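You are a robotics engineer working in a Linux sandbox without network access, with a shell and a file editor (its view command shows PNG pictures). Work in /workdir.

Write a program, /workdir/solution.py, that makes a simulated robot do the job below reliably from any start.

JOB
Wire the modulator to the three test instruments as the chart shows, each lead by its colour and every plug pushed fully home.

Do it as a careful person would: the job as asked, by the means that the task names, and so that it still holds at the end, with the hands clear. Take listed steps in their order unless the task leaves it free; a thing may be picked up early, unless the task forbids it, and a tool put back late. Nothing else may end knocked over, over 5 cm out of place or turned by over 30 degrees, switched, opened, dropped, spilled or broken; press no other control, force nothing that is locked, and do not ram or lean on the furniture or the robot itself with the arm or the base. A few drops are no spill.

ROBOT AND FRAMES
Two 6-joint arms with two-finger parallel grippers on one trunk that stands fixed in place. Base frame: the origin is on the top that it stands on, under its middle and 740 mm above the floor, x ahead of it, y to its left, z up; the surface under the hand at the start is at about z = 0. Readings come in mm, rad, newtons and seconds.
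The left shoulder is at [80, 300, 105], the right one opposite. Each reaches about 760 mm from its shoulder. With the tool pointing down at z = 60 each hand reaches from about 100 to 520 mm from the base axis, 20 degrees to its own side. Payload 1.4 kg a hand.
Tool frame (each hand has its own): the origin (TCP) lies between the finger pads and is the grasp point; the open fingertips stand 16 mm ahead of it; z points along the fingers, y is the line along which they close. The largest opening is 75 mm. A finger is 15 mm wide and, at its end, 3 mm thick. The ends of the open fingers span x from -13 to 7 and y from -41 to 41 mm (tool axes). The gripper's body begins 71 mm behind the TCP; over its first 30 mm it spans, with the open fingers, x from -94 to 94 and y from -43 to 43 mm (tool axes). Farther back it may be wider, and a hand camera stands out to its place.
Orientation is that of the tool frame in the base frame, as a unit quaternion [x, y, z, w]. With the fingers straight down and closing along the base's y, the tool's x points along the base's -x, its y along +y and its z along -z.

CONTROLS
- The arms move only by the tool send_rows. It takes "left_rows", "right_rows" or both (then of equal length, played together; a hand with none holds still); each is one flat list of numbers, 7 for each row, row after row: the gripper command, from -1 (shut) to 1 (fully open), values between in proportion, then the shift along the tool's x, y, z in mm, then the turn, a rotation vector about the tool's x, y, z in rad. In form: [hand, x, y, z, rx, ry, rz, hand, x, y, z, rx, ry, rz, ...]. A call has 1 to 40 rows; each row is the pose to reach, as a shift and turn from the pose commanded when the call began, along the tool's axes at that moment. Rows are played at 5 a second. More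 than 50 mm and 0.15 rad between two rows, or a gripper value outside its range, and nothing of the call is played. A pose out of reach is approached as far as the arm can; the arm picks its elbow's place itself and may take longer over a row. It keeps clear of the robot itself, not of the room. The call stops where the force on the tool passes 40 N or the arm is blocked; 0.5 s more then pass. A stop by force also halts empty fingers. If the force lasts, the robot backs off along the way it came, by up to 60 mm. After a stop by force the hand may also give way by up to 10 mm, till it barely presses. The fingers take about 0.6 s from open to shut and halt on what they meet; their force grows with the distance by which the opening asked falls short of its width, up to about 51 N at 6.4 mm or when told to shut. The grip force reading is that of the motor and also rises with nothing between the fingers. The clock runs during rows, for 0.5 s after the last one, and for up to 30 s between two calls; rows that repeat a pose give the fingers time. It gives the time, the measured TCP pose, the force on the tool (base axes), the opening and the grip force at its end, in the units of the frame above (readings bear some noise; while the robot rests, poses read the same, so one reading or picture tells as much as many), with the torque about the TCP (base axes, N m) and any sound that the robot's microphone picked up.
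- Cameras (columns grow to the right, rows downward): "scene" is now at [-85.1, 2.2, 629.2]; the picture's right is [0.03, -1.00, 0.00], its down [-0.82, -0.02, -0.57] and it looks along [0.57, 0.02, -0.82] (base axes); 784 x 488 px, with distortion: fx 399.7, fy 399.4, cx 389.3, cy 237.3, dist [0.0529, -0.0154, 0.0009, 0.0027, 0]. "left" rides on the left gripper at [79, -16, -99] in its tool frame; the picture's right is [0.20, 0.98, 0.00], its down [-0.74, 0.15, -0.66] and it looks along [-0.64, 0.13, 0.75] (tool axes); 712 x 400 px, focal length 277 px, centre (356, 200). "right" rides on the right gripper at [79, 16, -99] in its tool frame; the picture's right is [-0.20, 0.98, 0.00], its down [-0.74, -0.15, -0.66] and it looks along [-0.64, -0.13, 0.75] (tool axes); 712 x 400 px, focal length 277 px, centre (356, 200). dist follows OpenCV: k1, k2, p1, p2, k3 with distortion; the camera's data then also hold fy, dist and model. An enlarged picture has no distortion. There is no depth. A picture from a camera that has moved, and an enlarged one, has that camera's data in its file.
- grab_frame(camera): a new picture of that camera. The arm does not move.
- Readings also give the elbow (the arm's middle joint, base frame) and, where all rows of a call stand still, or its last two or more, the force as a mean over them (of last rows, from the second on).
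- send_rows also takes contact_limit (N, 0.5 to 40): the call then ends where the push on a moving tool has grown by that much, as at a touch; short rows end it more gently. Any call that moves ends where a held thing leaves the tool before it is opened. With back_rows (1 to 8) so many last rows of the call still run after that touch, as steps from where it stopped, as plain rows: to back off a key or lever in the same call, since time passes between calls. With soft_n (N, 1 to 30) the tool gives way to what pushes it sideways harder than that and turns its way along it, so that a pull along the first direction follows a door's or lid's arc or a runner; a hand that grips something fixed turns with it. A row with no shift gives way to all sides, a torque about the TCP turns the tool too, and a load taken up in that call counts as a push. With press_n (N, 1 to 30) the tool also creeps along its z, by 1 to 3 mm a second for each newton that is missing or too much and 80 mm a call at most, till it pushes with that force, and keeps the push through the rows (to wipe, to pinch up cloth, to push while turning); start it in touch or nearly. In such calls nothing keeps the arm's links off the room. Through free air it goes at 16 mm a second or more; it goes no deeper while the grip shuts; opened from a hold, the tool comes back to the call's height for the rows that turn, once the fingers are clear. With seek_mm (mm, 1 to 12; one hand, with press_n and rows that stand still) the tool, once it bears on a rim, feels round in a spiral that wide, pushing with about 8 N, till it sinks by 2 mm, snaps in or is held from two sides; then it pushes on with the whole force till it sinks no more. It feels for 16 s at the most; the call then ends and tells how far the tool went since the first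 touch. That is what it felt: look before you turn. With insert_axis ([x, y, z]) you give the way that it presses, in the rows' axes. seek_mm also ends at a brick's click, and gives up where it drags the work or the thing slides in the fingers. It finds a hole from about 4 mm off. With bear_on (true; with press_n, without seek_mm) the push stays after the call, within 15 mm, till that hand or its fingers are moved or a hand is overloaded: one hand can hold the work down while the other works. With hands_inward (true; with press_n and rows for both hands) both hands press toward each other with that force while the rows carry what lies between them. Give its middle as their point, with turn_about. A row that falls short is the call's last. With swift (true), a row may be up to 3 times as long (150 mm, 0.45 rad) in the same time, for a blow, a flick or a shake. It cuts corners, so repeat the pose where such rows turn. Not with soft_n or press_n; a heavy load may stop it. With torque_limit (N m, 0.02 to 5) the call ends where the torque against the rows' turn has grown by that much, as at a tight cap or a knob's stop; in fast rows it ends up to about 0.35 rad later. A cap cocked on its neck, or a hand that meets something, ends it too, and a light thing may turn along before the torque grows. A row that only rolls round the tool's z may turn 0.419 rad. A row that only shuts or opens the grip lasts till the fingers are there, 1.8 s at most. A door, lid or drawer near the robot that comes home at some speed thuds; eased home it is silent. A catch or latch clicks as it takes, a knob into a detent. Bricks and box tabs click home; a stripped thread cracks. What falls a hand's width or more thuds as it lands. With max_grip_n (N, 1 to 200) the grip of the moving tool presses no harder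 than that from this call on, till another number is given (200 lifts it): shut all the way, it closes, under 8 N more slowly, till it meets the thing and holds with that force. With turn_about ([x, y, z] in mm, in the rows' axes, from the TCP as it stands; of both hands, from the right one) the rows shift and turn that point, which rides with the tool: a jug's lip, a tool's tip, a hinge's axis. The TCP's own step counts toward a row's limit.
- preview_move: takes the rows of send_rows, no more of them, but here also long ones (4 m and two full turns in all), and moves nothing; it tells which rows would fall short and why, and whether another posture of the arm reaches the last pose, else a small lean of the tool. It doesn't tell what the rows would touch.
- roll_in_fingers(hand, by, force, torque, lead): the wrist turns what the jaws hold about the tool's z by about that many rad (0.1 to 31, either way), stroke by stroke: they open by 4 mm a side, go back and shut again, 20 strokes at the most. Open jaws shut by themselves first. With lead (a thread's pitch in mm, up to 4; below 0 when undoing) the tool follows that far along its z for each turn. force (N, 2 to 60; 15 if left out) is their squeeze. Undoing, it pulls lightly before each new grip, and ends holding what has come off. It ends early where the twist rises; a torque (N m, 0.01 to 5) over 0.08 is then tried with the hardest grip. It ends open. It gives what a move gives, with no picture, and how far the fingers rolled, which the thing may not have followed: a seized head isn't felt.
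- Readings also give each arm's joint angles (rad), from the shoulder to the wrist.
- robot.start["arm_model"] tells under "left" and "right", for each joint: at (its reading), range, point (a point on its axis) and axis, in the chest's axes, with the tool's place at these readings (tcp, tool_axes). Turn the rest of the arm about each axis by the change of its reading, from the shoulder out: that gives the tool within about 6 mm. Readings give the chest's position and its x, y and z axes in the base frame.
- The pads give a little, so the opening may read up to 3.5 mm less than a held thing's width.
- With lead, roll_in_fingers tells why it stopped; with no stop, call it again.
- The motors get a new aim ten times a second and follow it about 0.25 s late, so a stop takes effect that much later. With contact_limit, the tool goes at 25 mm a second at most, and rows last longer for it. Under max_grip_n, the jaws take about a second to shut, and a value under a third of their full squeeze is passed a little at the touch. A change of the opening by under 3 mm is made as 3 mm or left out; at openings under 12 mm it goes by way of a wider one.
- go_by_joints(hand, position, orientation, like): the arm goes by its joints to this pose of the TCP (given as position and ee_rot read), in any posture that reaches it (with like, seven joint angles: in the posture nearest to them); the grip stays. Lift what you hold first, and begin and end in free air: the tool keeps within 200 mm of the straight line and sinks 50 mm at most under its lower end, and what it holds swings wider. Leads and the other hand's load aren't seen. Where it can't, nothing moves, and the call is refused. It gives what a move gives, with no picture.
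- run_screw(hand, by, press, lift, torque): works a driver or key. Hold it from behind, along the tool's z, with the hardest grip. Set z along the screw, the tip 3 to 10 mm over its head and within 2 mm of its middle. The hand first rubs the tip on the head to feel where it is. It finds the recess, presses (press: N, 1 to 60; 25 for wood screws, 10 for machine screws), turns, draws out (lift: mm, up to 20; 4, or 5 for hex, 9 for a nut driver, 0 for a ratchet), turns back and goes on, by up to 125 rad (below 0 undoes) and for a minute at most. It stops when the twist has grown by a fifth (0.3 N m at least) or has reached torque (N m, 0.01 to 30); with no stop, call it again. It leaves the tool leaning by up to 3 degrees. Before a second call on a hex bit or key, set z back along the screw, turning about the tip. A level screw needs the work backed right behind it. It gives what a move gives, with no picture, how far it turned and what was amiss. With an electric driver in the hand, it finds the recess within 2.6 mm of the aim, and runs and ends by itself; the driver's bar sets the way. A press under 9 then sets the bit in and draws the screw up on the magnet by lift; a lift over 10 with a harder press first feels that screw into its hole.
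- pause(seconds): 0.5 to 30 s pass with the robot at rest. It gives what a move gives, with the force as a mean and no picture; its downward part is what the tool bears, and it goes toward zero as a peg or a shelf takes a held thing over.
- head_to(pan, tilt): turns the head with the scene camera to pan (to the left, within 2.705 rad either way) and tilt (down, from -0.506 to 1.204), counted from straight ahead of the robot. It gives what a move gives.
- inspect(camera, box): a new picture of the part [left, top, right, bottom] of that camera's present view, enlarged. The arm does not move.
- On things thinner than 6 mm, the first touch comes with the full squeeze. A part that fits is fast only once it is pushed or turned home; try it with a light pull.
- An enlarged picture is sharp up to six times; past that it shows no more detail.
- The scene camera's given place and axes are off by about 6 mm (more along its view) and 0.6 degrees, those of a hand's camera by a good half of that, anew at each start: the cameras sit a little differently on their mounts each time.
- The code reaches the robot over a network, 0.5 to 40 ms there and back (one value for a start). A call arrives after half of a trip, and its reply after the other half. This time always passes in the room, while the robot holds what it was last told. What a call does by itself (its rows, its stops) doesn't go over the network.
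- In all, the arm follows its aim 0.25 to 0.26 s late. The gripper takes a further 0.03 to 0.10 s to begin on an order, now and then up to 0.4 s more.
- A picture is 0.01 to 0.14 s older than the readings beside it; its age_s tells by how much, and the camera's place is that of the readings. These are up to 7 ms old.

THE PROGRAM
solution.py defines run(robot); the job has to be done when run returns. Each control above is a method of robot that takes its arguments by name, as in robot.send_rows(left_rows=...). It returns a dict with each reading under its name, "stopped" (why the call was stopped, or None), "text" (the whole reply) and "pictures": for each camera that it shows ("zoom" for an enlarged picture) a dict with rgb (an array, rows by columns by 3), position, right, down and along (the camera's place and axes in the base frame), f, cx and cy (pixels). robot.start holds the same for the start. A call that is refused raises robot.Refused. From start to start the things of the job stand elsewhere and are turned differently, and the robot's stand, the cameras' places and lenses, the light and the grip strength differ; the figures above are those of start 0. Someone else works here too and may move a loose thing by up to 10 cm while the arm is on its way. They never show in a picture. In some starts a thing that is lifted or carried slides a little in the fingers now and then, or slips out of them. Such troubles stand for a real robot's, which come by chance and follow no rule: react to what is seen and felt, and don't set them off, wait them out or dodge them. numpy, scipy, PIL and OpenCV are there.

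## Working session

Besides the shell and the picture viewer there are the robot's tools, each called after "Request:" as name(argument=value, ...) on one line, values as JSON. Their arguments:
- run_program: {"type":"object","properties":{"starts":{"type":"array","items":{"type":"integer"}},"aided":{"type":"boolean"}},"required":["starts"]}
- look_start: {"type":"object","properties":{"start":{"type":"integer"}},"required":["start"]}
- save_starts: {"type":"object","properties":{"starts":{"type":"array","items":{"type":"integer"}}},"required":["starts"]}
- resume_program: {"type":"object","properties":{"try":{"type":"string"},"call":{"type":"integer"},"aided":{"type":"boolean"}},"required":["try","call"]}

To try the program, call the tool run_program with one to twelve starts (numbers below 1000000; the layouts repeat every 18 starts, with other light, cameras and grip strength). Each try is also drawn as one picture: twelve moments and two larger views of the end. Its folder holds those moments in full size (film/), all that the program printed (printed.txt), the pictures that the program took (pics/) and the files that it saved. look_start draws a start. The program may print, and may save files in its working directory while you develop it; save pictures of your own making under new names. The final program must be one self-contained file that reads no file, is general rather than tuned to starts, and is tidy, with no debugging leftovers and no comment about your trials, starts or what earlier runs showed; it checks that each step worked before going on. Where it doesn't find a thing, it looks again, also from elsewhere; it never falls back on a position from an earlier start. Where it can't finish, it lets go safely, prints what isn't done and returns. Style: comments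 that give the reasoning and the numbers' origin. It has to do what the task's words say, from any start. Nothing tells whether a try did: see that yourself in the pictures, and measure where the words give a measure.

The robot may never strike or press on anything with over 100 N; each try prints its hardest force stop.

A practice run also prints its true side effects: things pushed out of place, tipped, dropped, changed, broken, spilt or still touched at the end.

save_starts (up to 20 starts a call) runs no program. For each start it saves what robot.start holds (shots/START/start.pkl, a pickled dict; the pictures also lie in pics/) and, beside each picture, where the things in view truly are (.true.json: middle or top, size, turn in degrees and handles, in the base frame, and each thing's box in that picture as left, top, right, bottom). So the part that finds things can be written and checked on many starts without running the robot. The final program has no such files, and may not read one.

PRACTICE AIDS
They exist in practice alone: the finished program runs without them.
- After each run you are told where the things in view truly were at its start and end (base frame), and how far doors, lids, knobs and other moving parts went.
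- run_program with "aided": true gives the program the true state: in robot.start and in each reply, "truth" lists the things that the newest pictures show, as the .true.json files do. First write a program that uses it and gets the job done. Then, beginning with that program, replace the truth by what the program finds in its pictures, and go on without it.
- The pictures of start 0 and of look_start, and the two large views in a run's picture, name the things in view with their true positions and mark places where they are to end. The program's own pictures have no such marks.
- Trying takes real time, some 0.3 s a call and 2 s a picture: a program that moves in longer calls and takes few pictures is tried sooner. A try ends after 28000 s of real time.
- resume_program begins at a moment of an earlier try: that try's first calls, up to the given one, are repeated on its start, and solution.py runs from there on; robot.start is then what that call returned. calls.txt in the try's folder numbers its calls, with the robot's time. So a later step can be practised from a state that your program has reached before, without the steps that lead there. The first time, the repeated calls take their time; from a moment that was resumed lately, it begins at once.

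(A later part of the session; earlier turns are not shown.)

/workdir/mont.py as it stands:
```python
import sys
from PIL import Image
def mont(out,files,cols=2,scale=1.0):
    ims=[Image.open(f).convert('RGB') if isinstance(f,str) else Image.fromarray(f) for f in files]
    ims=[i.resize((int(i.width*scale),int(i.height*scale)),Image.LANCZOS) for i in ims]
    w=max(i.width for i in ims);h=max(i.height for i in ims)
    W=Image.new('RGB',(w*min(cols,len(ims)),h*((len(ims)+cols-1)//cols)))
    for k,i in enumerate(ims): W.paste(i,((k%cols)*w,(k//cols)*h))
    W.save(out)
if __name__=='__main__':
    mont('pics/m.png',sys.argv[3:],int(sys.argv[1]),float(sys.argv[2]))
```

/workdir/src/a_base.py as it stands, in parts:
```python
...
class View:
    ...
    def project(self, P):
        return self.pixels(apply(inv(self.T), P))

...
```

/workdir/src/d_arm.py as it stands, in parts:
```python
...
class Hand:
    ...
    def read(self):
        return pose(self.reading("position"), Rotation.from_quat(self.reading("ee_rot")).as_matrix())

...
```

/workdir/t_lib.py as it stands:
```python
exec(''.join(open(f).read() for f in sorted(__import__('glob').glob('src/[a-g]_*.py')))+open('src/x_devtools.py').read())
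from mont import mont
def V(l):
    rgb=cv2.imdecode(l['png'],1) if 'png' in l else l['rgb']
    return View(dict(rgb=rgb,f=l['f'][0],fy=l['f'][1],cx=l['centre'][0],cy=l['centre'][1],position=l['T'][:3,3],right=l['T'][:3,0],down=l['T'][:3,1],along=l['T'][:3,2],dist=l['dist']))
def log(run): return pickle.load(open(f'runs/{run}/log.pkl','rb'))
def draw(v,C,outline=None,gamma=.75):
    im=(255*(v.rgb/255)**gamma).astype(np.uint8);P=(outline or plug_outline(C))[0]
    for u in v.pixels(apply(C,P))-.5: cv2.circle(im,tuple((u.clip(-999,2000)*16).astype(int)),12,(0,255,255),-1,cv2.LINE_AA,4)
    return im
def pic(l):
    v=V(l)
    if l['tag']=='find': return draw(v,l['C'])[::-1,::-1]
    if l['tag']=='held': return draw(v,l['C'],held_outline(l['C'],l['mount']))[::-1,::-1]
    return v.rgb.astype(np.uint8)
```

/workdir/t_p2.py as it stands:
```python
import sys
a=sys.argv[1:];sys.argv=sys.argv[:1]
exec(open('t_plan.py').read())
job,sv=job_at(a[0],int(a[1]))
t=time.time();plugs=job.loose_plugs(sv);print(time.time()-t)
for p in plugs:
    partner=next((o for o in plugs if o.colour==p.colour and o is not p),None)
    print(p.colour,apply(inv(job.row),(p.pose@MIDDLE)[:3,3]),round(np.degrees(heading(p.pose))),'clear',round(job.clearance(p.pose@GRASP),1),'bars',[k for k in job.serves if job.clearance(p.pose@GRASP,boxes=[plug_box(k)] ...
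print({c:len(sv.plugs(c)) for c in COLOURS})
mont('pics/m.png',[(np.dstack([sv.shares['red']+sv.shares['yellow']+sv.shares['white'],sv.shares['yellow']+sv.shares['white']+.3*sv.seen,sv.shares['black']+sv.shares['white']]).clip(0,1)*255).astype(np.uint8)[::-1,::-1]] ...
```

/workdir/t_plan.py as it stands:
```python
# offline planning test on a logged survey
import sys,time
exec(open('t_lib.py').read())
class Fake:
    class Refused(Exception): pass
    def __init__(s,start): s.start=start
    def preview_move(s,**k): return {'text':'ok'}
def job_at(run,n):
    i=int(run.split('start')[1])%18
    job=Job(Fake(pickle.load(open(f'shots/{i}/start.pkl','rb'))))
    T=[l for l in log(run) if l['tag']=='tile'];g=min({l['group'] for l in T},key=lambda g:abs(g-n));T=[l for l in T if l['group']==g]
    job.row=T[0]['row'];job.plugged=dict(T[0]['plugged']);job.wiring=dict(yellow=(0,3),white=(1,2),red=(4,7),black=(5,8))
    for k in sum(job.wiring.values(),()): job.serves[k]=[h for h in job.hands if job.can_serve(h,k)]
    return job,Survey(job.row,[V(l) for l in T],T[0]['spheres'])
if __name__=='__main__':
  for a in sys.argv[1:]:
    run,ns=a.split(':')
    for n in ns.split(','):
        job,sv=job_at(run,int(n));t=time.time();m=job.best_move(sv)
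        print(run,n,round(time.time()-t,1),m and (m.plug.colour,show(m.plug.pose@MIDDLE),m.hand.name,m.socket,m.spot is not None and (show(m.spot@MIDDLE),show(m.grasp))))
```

```bash
cd /workdir; cat > brief.sh <<'EOF'
#!/bin/bash
# short log of a run: moves, failures, odd measures
for r in "$@"; do echo "##### $r"; grep -v "^     \(sight\|push \|open\|INSERTED True\|pushed True\)\|^mount\|^  cpu [0-2]\.\|   held" runs/$r/out.txt | python3 -c "
import sys,re
last=''
for l in sys.stdin:
    l=re.sub(r' +',' ',l.strip()).replace('[ ','[').replace('. ',' ').replace('.]',']').replace(' ]',']')
    if l.startswith('find'):
        if float(l.split(']')[2].split()[0])>.6: continue
    if l.startswith('measured') and l.endswith('True'):
        v=[abs(float(x)) for x in re.findall(r'-?\d+\.?\d*',l)]
        if max(v[:3])<4.5 and max(v[3:])<5: continue
    if l.startswith('picked'):
        v=[abs(float(x)) for x in re.findall(r'-?\d+\.?\d*',l)]
        if max(v[:3])<12 and 12.4<v[6]<13.3 and max(v[7:])<8: continue
    if l.startswith('loose'):
        it=l.split('#')[0];items=re.findall(r'\w\[.*?\]/\S+',it)
        def key(i): 
            v=[float(x) for x in re.findall(r'-?\d+\.?\d*',i)];return i[0],v
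        old=[key(i) for i in last] if last else []
        new=[i for i in items if not any(o[0]==i[0] and max(abs(a-b) for a,b in zip(o[1][:3],key(i)[1][:3]))<6 for o in old)]
        last=items
        if not new: continue
        l=f'loose({len(items)}) '+' '.join(new)+' #'+l.split('#')[1]
    l=re.sub(r'\[0 0 (-?[\d.]+)\]',r'\1°',l);l=l.replace(' 7]',']').replace('== move','==')
    print(l[:170])
"; done
EOF
chmod +x brief.sh; ./brief.sh 021_start3 021_start12 021_start4
```

```text
##### 021_start3
chart {'yellow': (0, 3), 'white': (1, 2), 'red': (4, 7), 'black': (5, 8)} [439.1 -79.2 0] -0.2°
serves {0: 'l', 3: 'lr', 1: 'l', 2: 'lr', 4: 'lr', 7: 'r', 5: 'lr', 8: 'r'} [array([0.1, 0.5, 0 , -0.4, 1.4, 0.9, -12.6, 4.2, -2.4]), array([0.7, -0.2, 1.5, 1.2, 0.4, -2.
loose(8) y[392 -359]/-70/0.85 y[395 99]/67/0.79 w[396 -216]/-63/0.78 w[320 238]/76/0.65 r[364 176]/77/0.89 r[386 -271]/-49/0.80 b[237 167]/70/0.91 b[251 -292]/-66/0.87 # 
== white 0.78 right [396 -215.7] -62.9° -> [308.7 -228.8] -72.2° grasp [-23 0 13.1] [180 34.4 180] # 48 t 34.9
loose(8) w[314 -225]/-68/0.77 # 61
== red 0.89 left [364.5 176.1] 76.4° -> [269.7 121.3] 89.8° grasp [-10 -0 13.2] [180 14.3 -0] # 81 t 55.0
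loose(8) r[268 130]/105/0.95 r[391 -287]/-45/0.92 # 94
== red 0.92 right [391.2 -287.2] -45.2° -> [328.5 -303.9] -54.2° grasp [-23 0 13.1] [180 34.4 180] # 99 t 78.3
loose(8) r[269 133]/112/0.95 r[331 -302]/-55/0.84 # 112
== yellow 0.77 right [394.6 98.9] 67.3° -> 3 # 113 t 96.5
== yellow 0.87 right [392 -359.4] -71.7° -> [188.5 -278.5] -90.2° grasp [-23 0 15.2] [180 14.3 180] # 158 t 138.1
loose(7) y[191 -272]/-75/0.92 # 171
== yellow 0.92 left [191.2 -271.7] -75.2° -> 0 # 172 t 160.5
== black 0.86 right [250.5 -291.6] -65.8° -> 8 # 207 t 202.8
pushed False [-0.7 -3 -2.7] [-0.1 1.1 -0.4] F [-2.5 0.4 0.1] # 239
comes away True [-7.3 -1.7 -3.6] [-0.6 1 -0.2] F [1.2 -0.7 -0.5] # 241
INSERTED False [-12.1 -2.7 4.1] [-0.3 -0.9 -0.4] F [3 0.1 0.5] # 242
pushed False [-0.5 -2.7 -3.3] [0.1 1 -0.3] F [-3 0.6 -0.6] # 269
comes away True [-13.1 -1.8 -7.3] [-0.5 2.2 -0.1] F [3.4 -0.2 0.2] # 271
INSERTED False [-20.2 -3.2 -3.2] [-0.3 0.9 -0.2] F [-0.7 0 -1.6] # 272
pushed False [-0.3 -1.4 -3.4] [0.1 1 -0.1] F [-1.3 0.9 0.2] # 295
comes away True [-13 -1.5 -7.6] [-0.4 2.4 0.1] F [3.6 0.7 0.5] # 297
INSERTED False [-18.3 -2.3 -1.5] [-0.4 0.9 0.1] F [3 1 0.2] # 298
The black plug: the plug does not go in
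loose(6) b[252 -296]/-36/0.88 b[237 110]/89/0.48 # 305
== red 0.85 right [330.5 -302.5] -54.2° -> 7 # 306 t 302.1
loose(5) r[271 149]/104/0.71 # 340
== red 0.71 right [270.7 149.3] 103.8° -> 4 # 341 t 338.9
measured [-7.3 -0.1 -0.1] [0 -1.6 0] True
loose(4) b[238 117]/97/0.92 # 380
== black 0.92 right [237.7 117] 97.3° -> 5 # 381 t 381.5
loose(3) b[252 -308]/-15/0.87 # 416
== white 0.7 right [314.7 -227.1] -67° -> 2 # 418 t 421.4
loose(2) w[306 241]/97/0.61 b[249 -303]/-59/0.91 # 457
== black 0.91 right [248.7 -302.6] -59.3° -> 8 # 458 t 462.0
== white 0.66 left [306 239.8] 97.3° -> [249.9 196.3] 17.8° grasp [-14 0 12] [180 0 180] # 509 t 498.7
loose(1) w[256 199]/29/0.82 # 522
== white 0.82 left [255.7 199.3] 29.4° -> 1 # 523 t 521.5
The yellow lead is in.
The white lead is in.
The red lead is in.
The black lead is in.
END plugged {3: 'yellow', 0: 'yellow', 7: 'red', 4: 'red', 5: 'black', 2: 'white', 8: 'black', 1: 'white'} t 558.2
##### 021_start12
chart {'yellow': (0, 3), 'white': (1, 2), 'red': (4, 7), 'black': (5, 8)} [356.8 -78.1 0] -1.1°
serves {0: 'l', 3: 'lr', 1: 'lr', 2: 'lr', 4: 'lr', 7: 'r', 5: 'lr', 8: 'r'} [array([0.7, 0.6, 0 , -0.3, 0.1, -1.2, 9.8, 8.3, -0.6]), array([-1.2, 0.2, 0.8, 0.8, -0.9, 0.
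loose(8) y[263 -392]/-75/0.86 y[310 66]/64/0.85 w[211 -404]/-58/0.84 w[122 45]/79/0.83 r[291 -218]/-54/0.93 r[191 232]/81/0.92 b[138 199]/74/0.99 b[180 -258]/-61/0.91 # 4
== red 0.93 right [290.6 -218] -53.6° -> 7 # 46 t 34.5
loose(7) r[192 194]/81/0.93 # 78
== yellow 0.84 right [309.6 65.8] 63.6° -> 3 # 82 t 69.9
loose(6) y[263 -390]/-83/0.89 # 116
== red 0.95 right [192 190.9] 81.4° -> 4 # 117 t 107.9
== yellow 0.88 right [262.9 -389.8] -81.9° -> [222.8 -275.5] -91.1° grasp [-18 0 13.2] [180 14.3 180] # 163 t 146.4
loose(5) y[231 -280]/-54/0.87 # 176
== yellow 0.87 left [231.4 -280.3] -54.4° -> 0 # 177 t 168.6
== white 0.86 right [211.3 -404.6] -58.2° -> 2 # 217 t 213.0
loose(3) w[115 38]/50/0.87 # 254
== white 0.87 right [115.2 37.8] 50.2° -> [210.2 99.8] 16.9° grasp [-14 0 12] [180 0 180] # 275 t 255.3
loose(3) w[217 97]/15/0.87 # 288
== white 0.87 right [216.6 97.3] 15.1° -> 1 # 290 t 277.8
== black 0.91 left [180.1 -258.4] -61.1° -> 5 # 329 t 317.5
loose(1) b[139 216]/59/0.97 # 364
loose(1) b[141 220]/64/0.91 # 423
loose(1) b[280 291]/45/0.73 # 447
The yellow lead is in.
The white lead is in.
The red lead is in.
Not done: no black plug in socket [9], counted from the left.
END plugged {7: 'red', 3: 'yellow', 4: 'red', 0: 'yellow', 2: 'white', 1: 'white', 5: 'black'} t 402.0
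##### 021_start4
chart {'yellow': (0, 3), 'white': (1, 2), 'red': (4, 7), 'black': (5, 8)} [400.5 -24 0] -0.2°
serves {0: 'l', 3: 'lr', 1: 'l', 2: 'lr', 4: 'lr', 7: 'r', 5: 'lr', 8: 'r'} [array([-0.4, 0.2, 0 , -0.7, -0.6, -0 , -3.9, 8.2, -1.8]), array([0.2, -0.2, -0.6, -1.1, 2.2, 
loose(8) y[352 -212]/-72/0.95 y[362 259]/69/0.85 w[116 -157]/-81/0.87 w[182 312]/61/0.83 r[345 -348]/-79/0.85 r[386 116]/75/0.66 b[285 245]/61/0.91 b[222 -217]/-75/0.86 #
== red 0.85 right [344.6 -348.2] -78.9° -> [249.7 -273.5] -90.2° grasp [-18 0 13.2] [180 14.3 180] # 61 t 35.3
loose(7) r[249 -273]/-77/0.82 # 74
== black 0.92 left [285 245] 61.2° -> 5 # 75 t 58.8
loose(6) b[216 -237]/-28/0.87 # 109
== black 0.87 right [215.8 -236.5] -27.8° -> 8 # 110 t 98.2
measured [-2.1 -0.1 1.1] [0 -7.6 0] True
The black plug: the plug sits badly in the fingers
== black 0.86 right [216.8 -239.3] -26.9° -> 8 # 126 t 123.2
== yellow 0.84 left [362.3 258.8] 69.1° -> 0 # 159 t 159.0
loose(5) y[349 -170]/-67/0.93 r[386 158]/55/0.47 # 195
== yellow 0.93 left [348.8 -170] -66.7° -> [290.1 -148.6] -72.2° grasp [-23 0 13.1] [180 34.4 180] # 203 t 201.5
loose(5) y[290 -149]/-66/0.79 r[386 160]/49/0.47 # 216
== red 0.86 left [249.7 -274] -80.7° -> 4 # 217 t 224.2
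loose(4) r[383 175]/43/0.63 # 252
== yellow 0.84 left [289.3 -153.1] -67.7° -> 3 # 253 t 266.3
loose(3) r[386 178]/29/0.47 # 287
== white 0.87 left [116.1 -156.6] -81.2° -> 2 # 288 t 306.0
loose(2) w[177 312]/37/0.90 # 326
== white 0.9 left [177.4 311.7] 37.3° -> [231.3 251.6] 35.8° grasp [-14 0 12] [180 0 180] # 338 t 348.1
loose(2) w[233 257]/25/0.84 # 351
== white 0.84 left [233.2 256.7] 25° -> 1 # 352 t 366.1
loose(1) r[378 174]/30/0.80 # 391
loose(1) r[386 177]/31/0.47 # 401
loose(1) r[372 180]/37/0.62 # 405
loose(1) r[374 169]/27/0.81 # 413
loose(2) r[332 -34]/28/0.26 b[166 -420]/98/0.72 # 421
== black 0.72 right [166.3 -420.5] 98.4° -> [290 -173.6] 89.8° grasp [-14 0 12] [180 0 -0] # 433 t 438.4
find [5.2 8.2 -0.2] [5.3 0.7 -8.7] 0.12 # 435
find [-40.5 -8.1 8.5] [-24.6 0.2 0.2] 0.39 # 436
The black plug: the plug is not where it was seen
loose(1) r[378 174]/30/0.80 # 439
loose(1) r[386 177]/31/0.47 # 449
loose(1) r[371 182]/35/0.59 # 453
loose(1) r[375 168]/26/0.79 # 461
loose(2) r[276 79]/-131/0.30 b[164 -424]/100/0.73 # 469
== black 0.73 right [163.9 -424.3] 99.7° -> [290 -173.6] 89.8° grasp [-9 0 14] [180 0 -0] # 481 t 483.8
find [4.5 7.9 -0.2] [5.2 0.8 -15] 0.15 # 483
find [-35 -7.2 9.3] [41.4 5.9 -0.1] 0.37 # 484
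The black plug: the plug is not where it was seen
loose(1) r[378 174]/29/0.80 # 487
loose(1) r[386 177]/31/0.47 # 497
loose(1) r[371 181]/37/0.67 # 501
loose(1) r[374 168]/28/0.81 # 509
loose(2) r[277 82]/-128/0.33 b[-14 -103]/90/0.57 # 517
== black 0.57 right [-13.8 -103.1] 89.8° -> 8 # 518 t 531.6
find [-20.5 -8.6 -2.9] [-0.3 -1.4 1.8] 0.12 # 520
find [27.4 26.9 27.7] [-3.8 -5.4 40] 0.43 # 521
The black plug: out of reach
loose(1) r[378 174]/30/0.80 # 526
loose(1) r[386 177]/31/0.47 # 536
loose(1) r[371 181]/34/0.59 # 540
loose(1) r[375 168]/26/0.80 # 548
loose(2) r[340 -31]/29/0.27 b[-14 -105]/90/0.57 # 556
== red 0.27 right [340.1 -31.3] 28.8° -> 7 # 557 t 578.8
find [20 10.3 7.6] [-21 3.1 25.9] 0.18 # 559
The red plug: the plug is not where it was seen
loose(1) r[378 174]/29/0.80 # 563
loose(1) r[386 177]/31/0.47 # 573
loose(1) r[371 181]/34/0.60 # 577
loose(1) r[375 168]/26/0.79 # 585
loose(2) r[339 -31]/28/0.27 b[178 -487]/-75/0.44 # 593
== black 0.44 right [178.1 -487.3] -75.2° -> 8 # 594 t 620.9
Stopping dev cap
The yellow lead is in.
The white lead is in.
Not done: no red plug in socket [8], counted from the left.
Not done: no black plug in socket [9], counted from the left.
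END plugged {5: 'black', 0: 'yellow', 4: 'red', 3: 'yellow', 2: 'white', 1: 'white'} t 625.7
```

```bash
cd /workdir; ./brief.sh 021_start9 | cut -c1-150 | head -70; awk '/== move black 0.86/,/does not go in/' runs/021_start3/out.txt | cut -c1-100 | head -48
```

```text
##### 021_start9
chart {'yellow': (0, 3), 'white': (1, 2), 'red': (4, 7), 'black': (5, 8)} [359.9 17.9 0] -0.1°
serves {0: 'l', 3: 'lr', 1: 'l', 2: 'l', 4: 'lr', 7: 'lr', 5: 'lr', 8: 'r'} [array([-0 , 0.6, 0.1, 0.2, 1.8, 0.1, 9.1, -3.1, 0.5]), array([0.1, -0.5, 
loose(7) y[289 -296]/-72/0.87 y[311 157]/54/0.23 w[105 -145]/-68/0.79 w[165 305]/60/0.76 r[306 289]/67/0.97 r[252 -164]/-68/0.89 b[183 -227]/-69/0.86 
== red 0.97 left [306.4 288.8] 67.4° -> 4 # 44 t 34.5
loose(5) r[232 -164]/-131/0.92 # 77
== red 0.92 right [231.6 -164.1] -130.7° -> [229.5 -231.9] -108.1° grasp [-10 -0 13.2] [180 14.3 -0] # 90 t 73.0
picked [2.9 1.2 -2.4] 2° 14.4 [-1.7 -0.1 3]
loose(6) y[308 156]/56/0.23 r[236 -229]/-108/0.93 # 103
== red 0.93 left [235.5 -228.5] -108.3° -> 7 # 104 t 93.5
== black 0.87 left [183.1 -227.4] -68.9° -> 5 # 152 t 137.3
measured [-1.2 0 0.2] [0 -5.7 0] True
== yellow 0.23 left [308.4 156.1] 56° -> 0 # 198 t 179.9
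picked [9.5 3.5 -3.2] -0.6° 12.9 [-3.1 -1.4 8.4]
loose(3) y[267 -131]/-75/0.28 # 239
== yellow 0.28 left [266.7 -130.9] -75.1° -> 3 # 241 t 223.1
measured [-4.8 0.1 -0.4] [0 -0.3 0] True
== white 0.8 left [105.4 -145.4] -70° -> [169.6 -156.8] -72.1° grasp [-18 0 13.2] [180 14.3 180] # 296 t 262.1
loose(2) w[174 -153]/-70/0.78 # 309
== white 0.78 left [174.1 -152.8] -69.8° -> 2 # 310 t 285.6
loose(1) b[-43 152]/-148/0.79 # 357
loose(2) w[159 306]/37/0.47 b[179 444]/176/0.30 # 388
loose(1) b[167 -404]/103/0.67 # 401
== black 0.67 right [167.2 -404] 102.5° -> [229.7 -106.9] 107.9° grasp [-14 0 12] [180 0 -0] # 426 t 364.1
find [-16.4 2.9 2] [-5.6 -0.4 -9.9] 0.19 # 428
find [-45.3 -5 5.3] [4.3 2 -0.4] 0.38 # 429
The black plug: the plug is not where it was seen
loose(1) b[-43 152]/-148/0.80 # 442
loose(2) w[158 303]/37/0.47 b[198 443]/7/0.32 # 473
loose(1) b[169 -401]/101/0.66 # 486
== black 0.66 right [169 -401.4] 101.4° -> [229.7 -106.9] 107.9° grasp [-19 0 14] [180 0 -0] # 505 t 410.0
find [-10.7 1.4 8.4] [41.9 2.9 -6.9] 0.19 # 507
find [-41.6 -20.8 7.6] [-1.6 1.7 -0.2] 0.38 # 508
The black plug: the plug is not where it was seen
loose(1) b[-43 152]/-148/0.80 # 521
loose(2) w[158 303]/36/0.45 b[198 443]/7/0.32 # 552
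loose(1) b[167 -404]/103/0.71 # 565
== black 0.71 right [167.2 -404.4] 103.1° -> [229.7 -106.9] 107.9° grasp [-14 0 12] [180 0 -0] # 591 t 456.5
find [-22.9 -11.2 -0.6] [-5 -3.2 -13.8] 0.24 # 593
find [-38.1 -5.3 5.3] [-0.4 1.5 -1.7] 0.38 # 594
The black plug: the plug is not where it was seen
loose(1) b[-42 153]/-148/0.81 # 607
loose(2) w[328 176]/14/0.50 b[180 444]/176/0.30 # 638
loose(1) b[163 -400]/102/0.67 # 642
== black 0.67 right [163 -399.5] 101.7° -> [229.7 -106.9] 107.9° grasp [-19 0 14] [180 0 -0] # 672 t 505.5
find [-12.9 -0.1 1.3] [-2 0.1 -14.1] 0.13 # 674
find [-43.7 -18.6 5.6] [-1 1.5 -0.2] 0.37 # 675
The black plug: the plug is not where it was seen
loose(1) b[-43 152]/-148/0.79 # 688
loose(2) w[327 175]/14/0.50 b[182 444]/175/0.30 # 719
loose(1) b[173 -446]/-84/0.22 # 723
== black 0.22 right [173.2 -446.1] -83.8° -> 8 # 724 t 550.4
find [-17.2 -5.3 -2.8] [3.6 -0.4 -9.4] 0.08 # 726
find [29.8 11.4 11.2] [-0.3 12.8 37.7] 0.25 # 727
The black plug: the plug is not where it was seen
loose(1) b[-43 152]/-148/0.80 # 740
loose(2) w[327 176]/14/0.50 b[189 443]/153/0.31 # 771
loose(1) b[-57 -274]/-94/0.24 # 775
loose(1) w[215 144]/-162/0.47 # 787
== white 0.47 right [215.1 144.1] -162° -> [210.1 93.1] -108.1° grasp [-5 -0 13.1] [180 34.4 -0] # 807 t 603.4
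Stopping dev cap
The yellow lead is in.
Not done: no white plug in socket [2], counted from the left.
The red lead is in.
Not done: no black plug in socket [9], counted from the left.
END plugged {4: 'red', 7: 'red', 5: 'black', 0: 'yellow', 3: 'yellow', 2: 'white'} t 608.7
== move black 0.86 right [ 250.5 -291.6    7. ] [  0.    0.  -65.8] -> 8 # 207 t 202.8
   find [11.8 -2.4 -3.9] [-1.1 -2.6 -2.3] 0.74 # 209
   find [-3.8 -1.6  3.1] [1.  0.4 0.4] 0.77 # 211
   picked [ 7.8 -3.3 -1.5] [ 0.   0.  -1.9] 12.9 [-0.5  0.3  4.2]
   held [-3.6 -0.1 -0.3] [-1.2  0.   0. ] 0.62 # 216
   measured [-3.6 -0.1 -0.3] [0. 0. 0.] True
     sight [-19.1   2.4  -0.9] [0.7 0.6 0.2] F [-3.3 -0.8 -1.1] # 218
     sight [-10.9   1.5  -0.3] [0.2 0.  0.4] F [-2.7  0.3 -0.8] # 220
     sight [-6.1  0.3  1.1] [ 0.2 -0.2  0.2] F [-3.2  0.3  0. ] # 222
     sight [-5.5 -0.  -0.3] [0.2 0.  0.1] F [-3.3  0.1 -1. ] # 224
     sight [-2.8 -2.9  0.2] [-0.5 -0.2 -0.5] F [-2.5 -0.8 -1.6] # 226
     sight [-0.6 -2.2 -1. ] [-0.6  0.6 -0.4] F [-2.4  1.1  0.1] # 228
     sight [-0.5 -1.7 -2.2] [-0.4  0.6 -0.2] F [-0.5 -0.8  1.6] # 230
     sight [-0.5 -1.7 -2.3] [-0.4  0.9 -0.2] F [-5.2 -0.5  0. ] # 232
     push [-0.5 -1.7 -2.3] [-0.4  0.9 -0.2] F [-5.2 -0.5  0. ] # 232
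     push [ 0.5 -3.  -1.2] [ 0.1  0.6 -0.3] F [-3.2  1.5  0.2] # 233
     push [ 1.  -1.5 -1.2] [ 0.1  0.1 -0.1] F [-7.5 -0.5  3.3] # 234
     push [ 1.8 -1.4 -0.2] [ 0.  -0.2 -0.1] F [-16.8  -1.4  -2.4] # 235
     push [ 2.6 -2.7  0. ] [-0.  -0.3 -0.4] F [-21.4  -0.1   1. ] # 236
     push [ 3.4 -2.   0.2] [ 0.1 -0.2 -0.3] F [-28.4  -0.6   4.2] # 237
     pushed False [-0.7 -3.  -2.7] [-0.1  1.1 -0.4] F [-2.5  0.4  0.1] # 239
     push [-0.4 -2.6 -0.4] [-0.3  0.6 -0.3] F [ 2.7  0.4 -0.1] # 240
     comes away True [-7.3 -1.7 -3.6] [-0.6  1.  -0.2] F [ 1.2 -0.7 -0.5] # 241
     INSERTED False [-12.1  -2.7   4.1] [-0.3 -0.9 -0.4] F [3.  0.1 0.5] # 242
   held [ 0.1 -0.   0. ] [-1.  -0.1  0. ] 0.63 # 244
   measured [-3.6 -0.1 -0.3] [ 0.  -0.1  0. ] True
     sight [-12.6   2.6   2.2] [ 0.6 -0.8  0.1] F [-3.6 -0.1 -1.7] # 246
     sight [-8.7  1.5  1.2] [ 0.3 -0.6  0.2] F [-2.5  0.  -1.1] # 248
     sight [-5.4  0.4  1.1] [ 0.  -0.3 -0. ] F [-3.5  0.1 -0.8] # 250
     sight [-5.3  0.4  1.2] [ 0.  -0.2 -0. ] F [-1.9  0.3 -0.6] # 252
     sight [-5.1 -0.4 -0.1] [-0.1  0.1 -0. ] F [-3.5  0.6 -0.7] # 254
     sight [-2.  -0.2  0.2] [-0.1  0.1 -0.1] F [-2.8 -0.4  0. ] # 256
     sight [-0.5 -1.7 -1.5] [-0.   0.4 -0.3] F [-4.7  1.5 -1.1] # 258
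     sight [-0.5 -1.6 -2.2] [-0.1  1.  -0.2] F [-5.3  0.1 -0.5] # 260
     sight [-0.5 -1.6 -2.6] [-0.1  1.  -0.1] F [0.7 0.  1.2] # 262
     push [-0.5 -1.6 -2.6] [-0.1  1.  -0.1] F [0.7 0.  1.2] # 262
     push [ 0.4 -0.9 -2.2] [-0.3  0.3 -0. ] F [-1.8 -0.7  1.5] # 263
     push [ 1.4 -2.4 -1.8] [-0.  -0.  -0.3] F [-11.6   0.   -1.3] # 264
     push [ 1.9 -2.2 -1.3] [ 0.  -0.  -0.2] F [-16.6   0.3  -1.1] # 265
     push [ 2.7 -1.3 -0.6] [-0.  -0.3 -0.1] F [-13.5  -0.8   3.4] # 266
     push [ 3.4 -1.8 -0.4] [ 0.  -0.1 -0.2] F [-19.2   0.3   4.4] # 267
     pushed False [-0.5 -2.7 -3.3] [ 0.1  1.  -0.3] F [-3.   0.6 -0.6] # 269
     push [-1.3 -2.3 -2.6] [-0.2  0.7 -0.2] F [ 3.1 -0.3 -0.3] # 270
     comes away True [-13.1  -1.8  -7.3] [-0.5  2.2 -0.1] F [ 3.4 -0.2  0.2] # 271
     INSERTED False [-20.2  -3.2  -3.2] [-0.3  0.9 -0.2] F [-0.7  0.  -1.6] # 272
   held [ 0.1 -0.  -0. ] [-1.  -0.1  0.1] 0.66 # 274
   measured [-3.4 -0.1 -0.3] [ 0.  -0.2  0. ] True
     sight [-13.3   1.9   2.1] [ 0.3 -0.6 -0. ] F [-2.9  0.   0.1] # 276
```

```bash
cd /workdir; cat > t_ins.py <<'EOF'
import sys,re
rows=[]
for run in sys.argv[1:]:
    first=None
    for l in open(f'runs/{run}/out.txt'):
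        if l.startswith('== move'): c=l.split()[2];hand=l.split()[4][0];aside=0;n=0
        t=l.split()
        if t and t[0]=='sight': n+=1
        if t and t[0]=='push' and first is None: first=[float(x) for x in re.findall(r'-?\d+\.?\d*',l)]
        if t and t[0]=='pushed' and first: rows.append((c,t[1],first[:3],aside,hand,n,run[4:]));first=[]
        if t and t[0]=='INSERTED': first=None;aside+=1;n=0
for k in (('red','black'),('yellow','white')):
    for ok in ('True','False'):
        print(k,ok,'; '.join(f"{r[2][0]:.1f},{r[2][1]:.1f},{r[2][2]:.1f}"+("*"*r[3]) for r in sorted(rows,key=lambda r:r[2][1]**2+r[2][2]**2) if r[0] in k and r[1]==ok))
print('sights',sum(r[5] for r in rows)/len(rows))
EOF
python t_ins.py 020_start0 020_start3 021_start{3,4,9,12}
python - <<'EOF'
exec(open('t_lib.py').read())
L=log('021_start9')
G=sorted({l['group'] for l in L if l['tag']=='tile'})
print(G)
ims=[pic(l) for l in L if l['tag']=='tile' and l['group'] in (G[0],)]+[pic(l) for l in L if l['tag']=='tile' and 345<l['group']<402]
ims=[cv2.resize(i,(784,488)) for i in ims]
mont('pics/m.png',ims,3,.55)
EOF
```

```text
[43, 77, 103, 139, 185, 239, 276, 309, 347, 357, 375, 379, 383, 387, 400, 432, 442, 460, 464, 468, 472, 485, 511, 521, 539, 543, 547, 551, 564, 597, 607, 625, 629, 633, 637, 641, 678, 688, 706, 710, 714, 718, 722, 730, 740, 758, 762, 766, 770, 774, 786]Traceback (most recent call last):
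  File "/workdir/t_ins.py", line 8, in <module>
    if t and t[0]=='sight': n+=1
                            ^
NameError: name 'n' is not defined
```

View /workdir/pics/m.png

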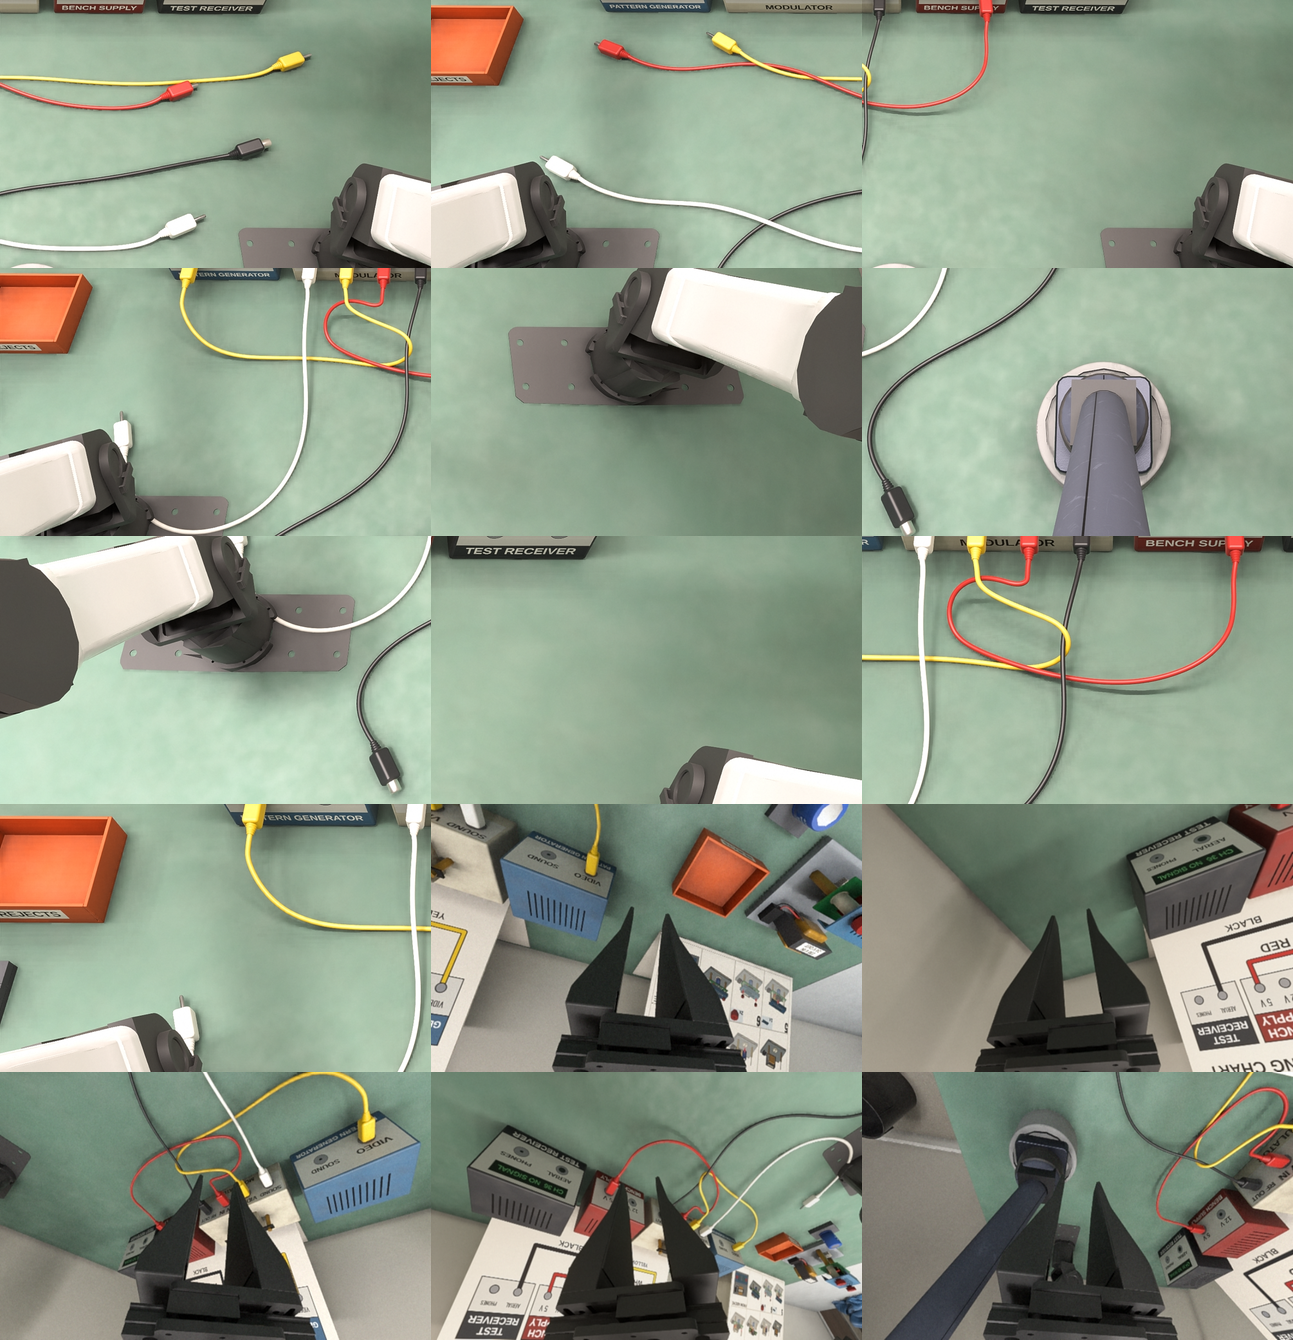

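```bash
cd /workdir; sed -i 's/^    first=None$/    first=None;n=0/' t_ins.py; python t_ins.py 020_start0 020_start3 021_start{3,4,9,12}; python t_p2.py 021_start9 43 | cut -c1-100; python - <<'EOF'
import sys;sys.argv=sys.argv[:1]
exec(open('t_plan.py').read())
from PIL import Image
job,sv=job_at('021_start9',43)
T=[l for l in log('021_start9') if l['tag']=='tile' and l['group']==43]
v=V(T[1]);uv=v.project([311,157,7]).astype(int);c=v.rgb[uv[1]-40:uv[1]+40,uv[0]-50:uv[0]+50].astype(np.uint8)
print(c[36:45:2,46:55:4].reshape(-1,3).tolist(),c[5,90])
m=np.array(Image.open('pics/m.png'));mont('pics/m.png',[m,cv2.resize(c,m.shape[1::-1])],1,.7)
EOF
```

```text
('red', 'black') True 1.1,-0.0,-0.0; -0.2,0.1,-0.0; 0.6,0.1,-0.0; 0.2,-0.1,-0.0; 0.2,0.1,-0.2; 0.2,0.0,-0.3; 1.0,-0.0,-0.3; 2.2,-0.1,-0.3; 0.4,0.1,-0.3; 1.1,-0.3,-0.1; 1.1,-0.1,-0.3; 0.2,0.3,-0.1; 1.4,0.3,-0.2; 0.7,0.2,-0.3; 1.0,0.4,-0.1; 1.6,0.3,-0.3; 2.0,0.4,-0.2; 1.4,0.3,-0.4; 2.6,0.3,-0.4; 0.9,0.4,-0.4
('red', 'black') False -0.5,-1.7,-2.3; -0.5,-1.6,-2.6*; -0.4,-1.5,-2.9**
('yellow', 'white') True 3.3,-0.0,-0.0; 3.3,-0.0,0.1; 3.6,0.0,-0.1; 3.7,-0.1,-0.1; 2.1,0.0,-0.2; 2.6,0.2,0.0; 3.7,0.1,-0.2; 5.2,0.2,-0.2; 4.4,-0.2,-0.2; 3.2,0.3,0.0; 2.4,0.3,0.2; 3.9,0.1,-0.4; 0.6,0.1,-0.4; 9.0,0.1,-0.4; 1.6,0.2,-0.4; 2.9,0.5,-0.0; 4.7,0.5,-0.1; 2.7,0.5,0.1; 2.8,1.0,0.2; 4.7,0.7,-2.2*
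('yellow', 'white') False 1.1,-0.2,-0.8
sights 8.568181818181818
0.30081725120544434
yellow [ -70.4 -313.7    7. ] -72 clear 32.1 bars [] top False [(np.float64(-0.93), 'left', 0), (np.
yellow [-49.2 139.    7. ] 54 clear 24.7 bars [3, 2] top False [(np.float64(0.04), 'left', 0), (np.f
white [-254.6 -163.8    7. ] -68 clear 210.9 bars [] top True [(np.float64(-0.81), 'left', 1), (np.f
white [-195.4  287.2    7. ] 60 clear 92.3 bars [] top True []
red [-54.  270.8   7. ] 67 clear 23.4 bars [0, 1] top False [(np.float64(0.23), 'left', 4), (np.floa
red [-107.8 -181.6    7. ] -68 clear 64.1 bars [] top False [(np.float64(-0.84), 'left', 4), (np.flo
black [-176.4 -245.4    7. ] -69 clear 132.6 bars [] top None [(np.float64(-0.87), 'left', 5)]
{'yellow': 2, 'white': 2, 'red': 2, 'black': 1}
[[254, 254, 137], [254, 255, 142], [254, 254, 143], [254, 254, 141], [255, 255, 140], [254, 254, 147], [255, 255, 147], [253, 253, 141], [255, 255, 154], [255, 249, 118], [255, 255, 155], [255, 254, 137], [249, 218, 71], [255, 251, 129], [255, 234, 91]] [140 161 140]
```

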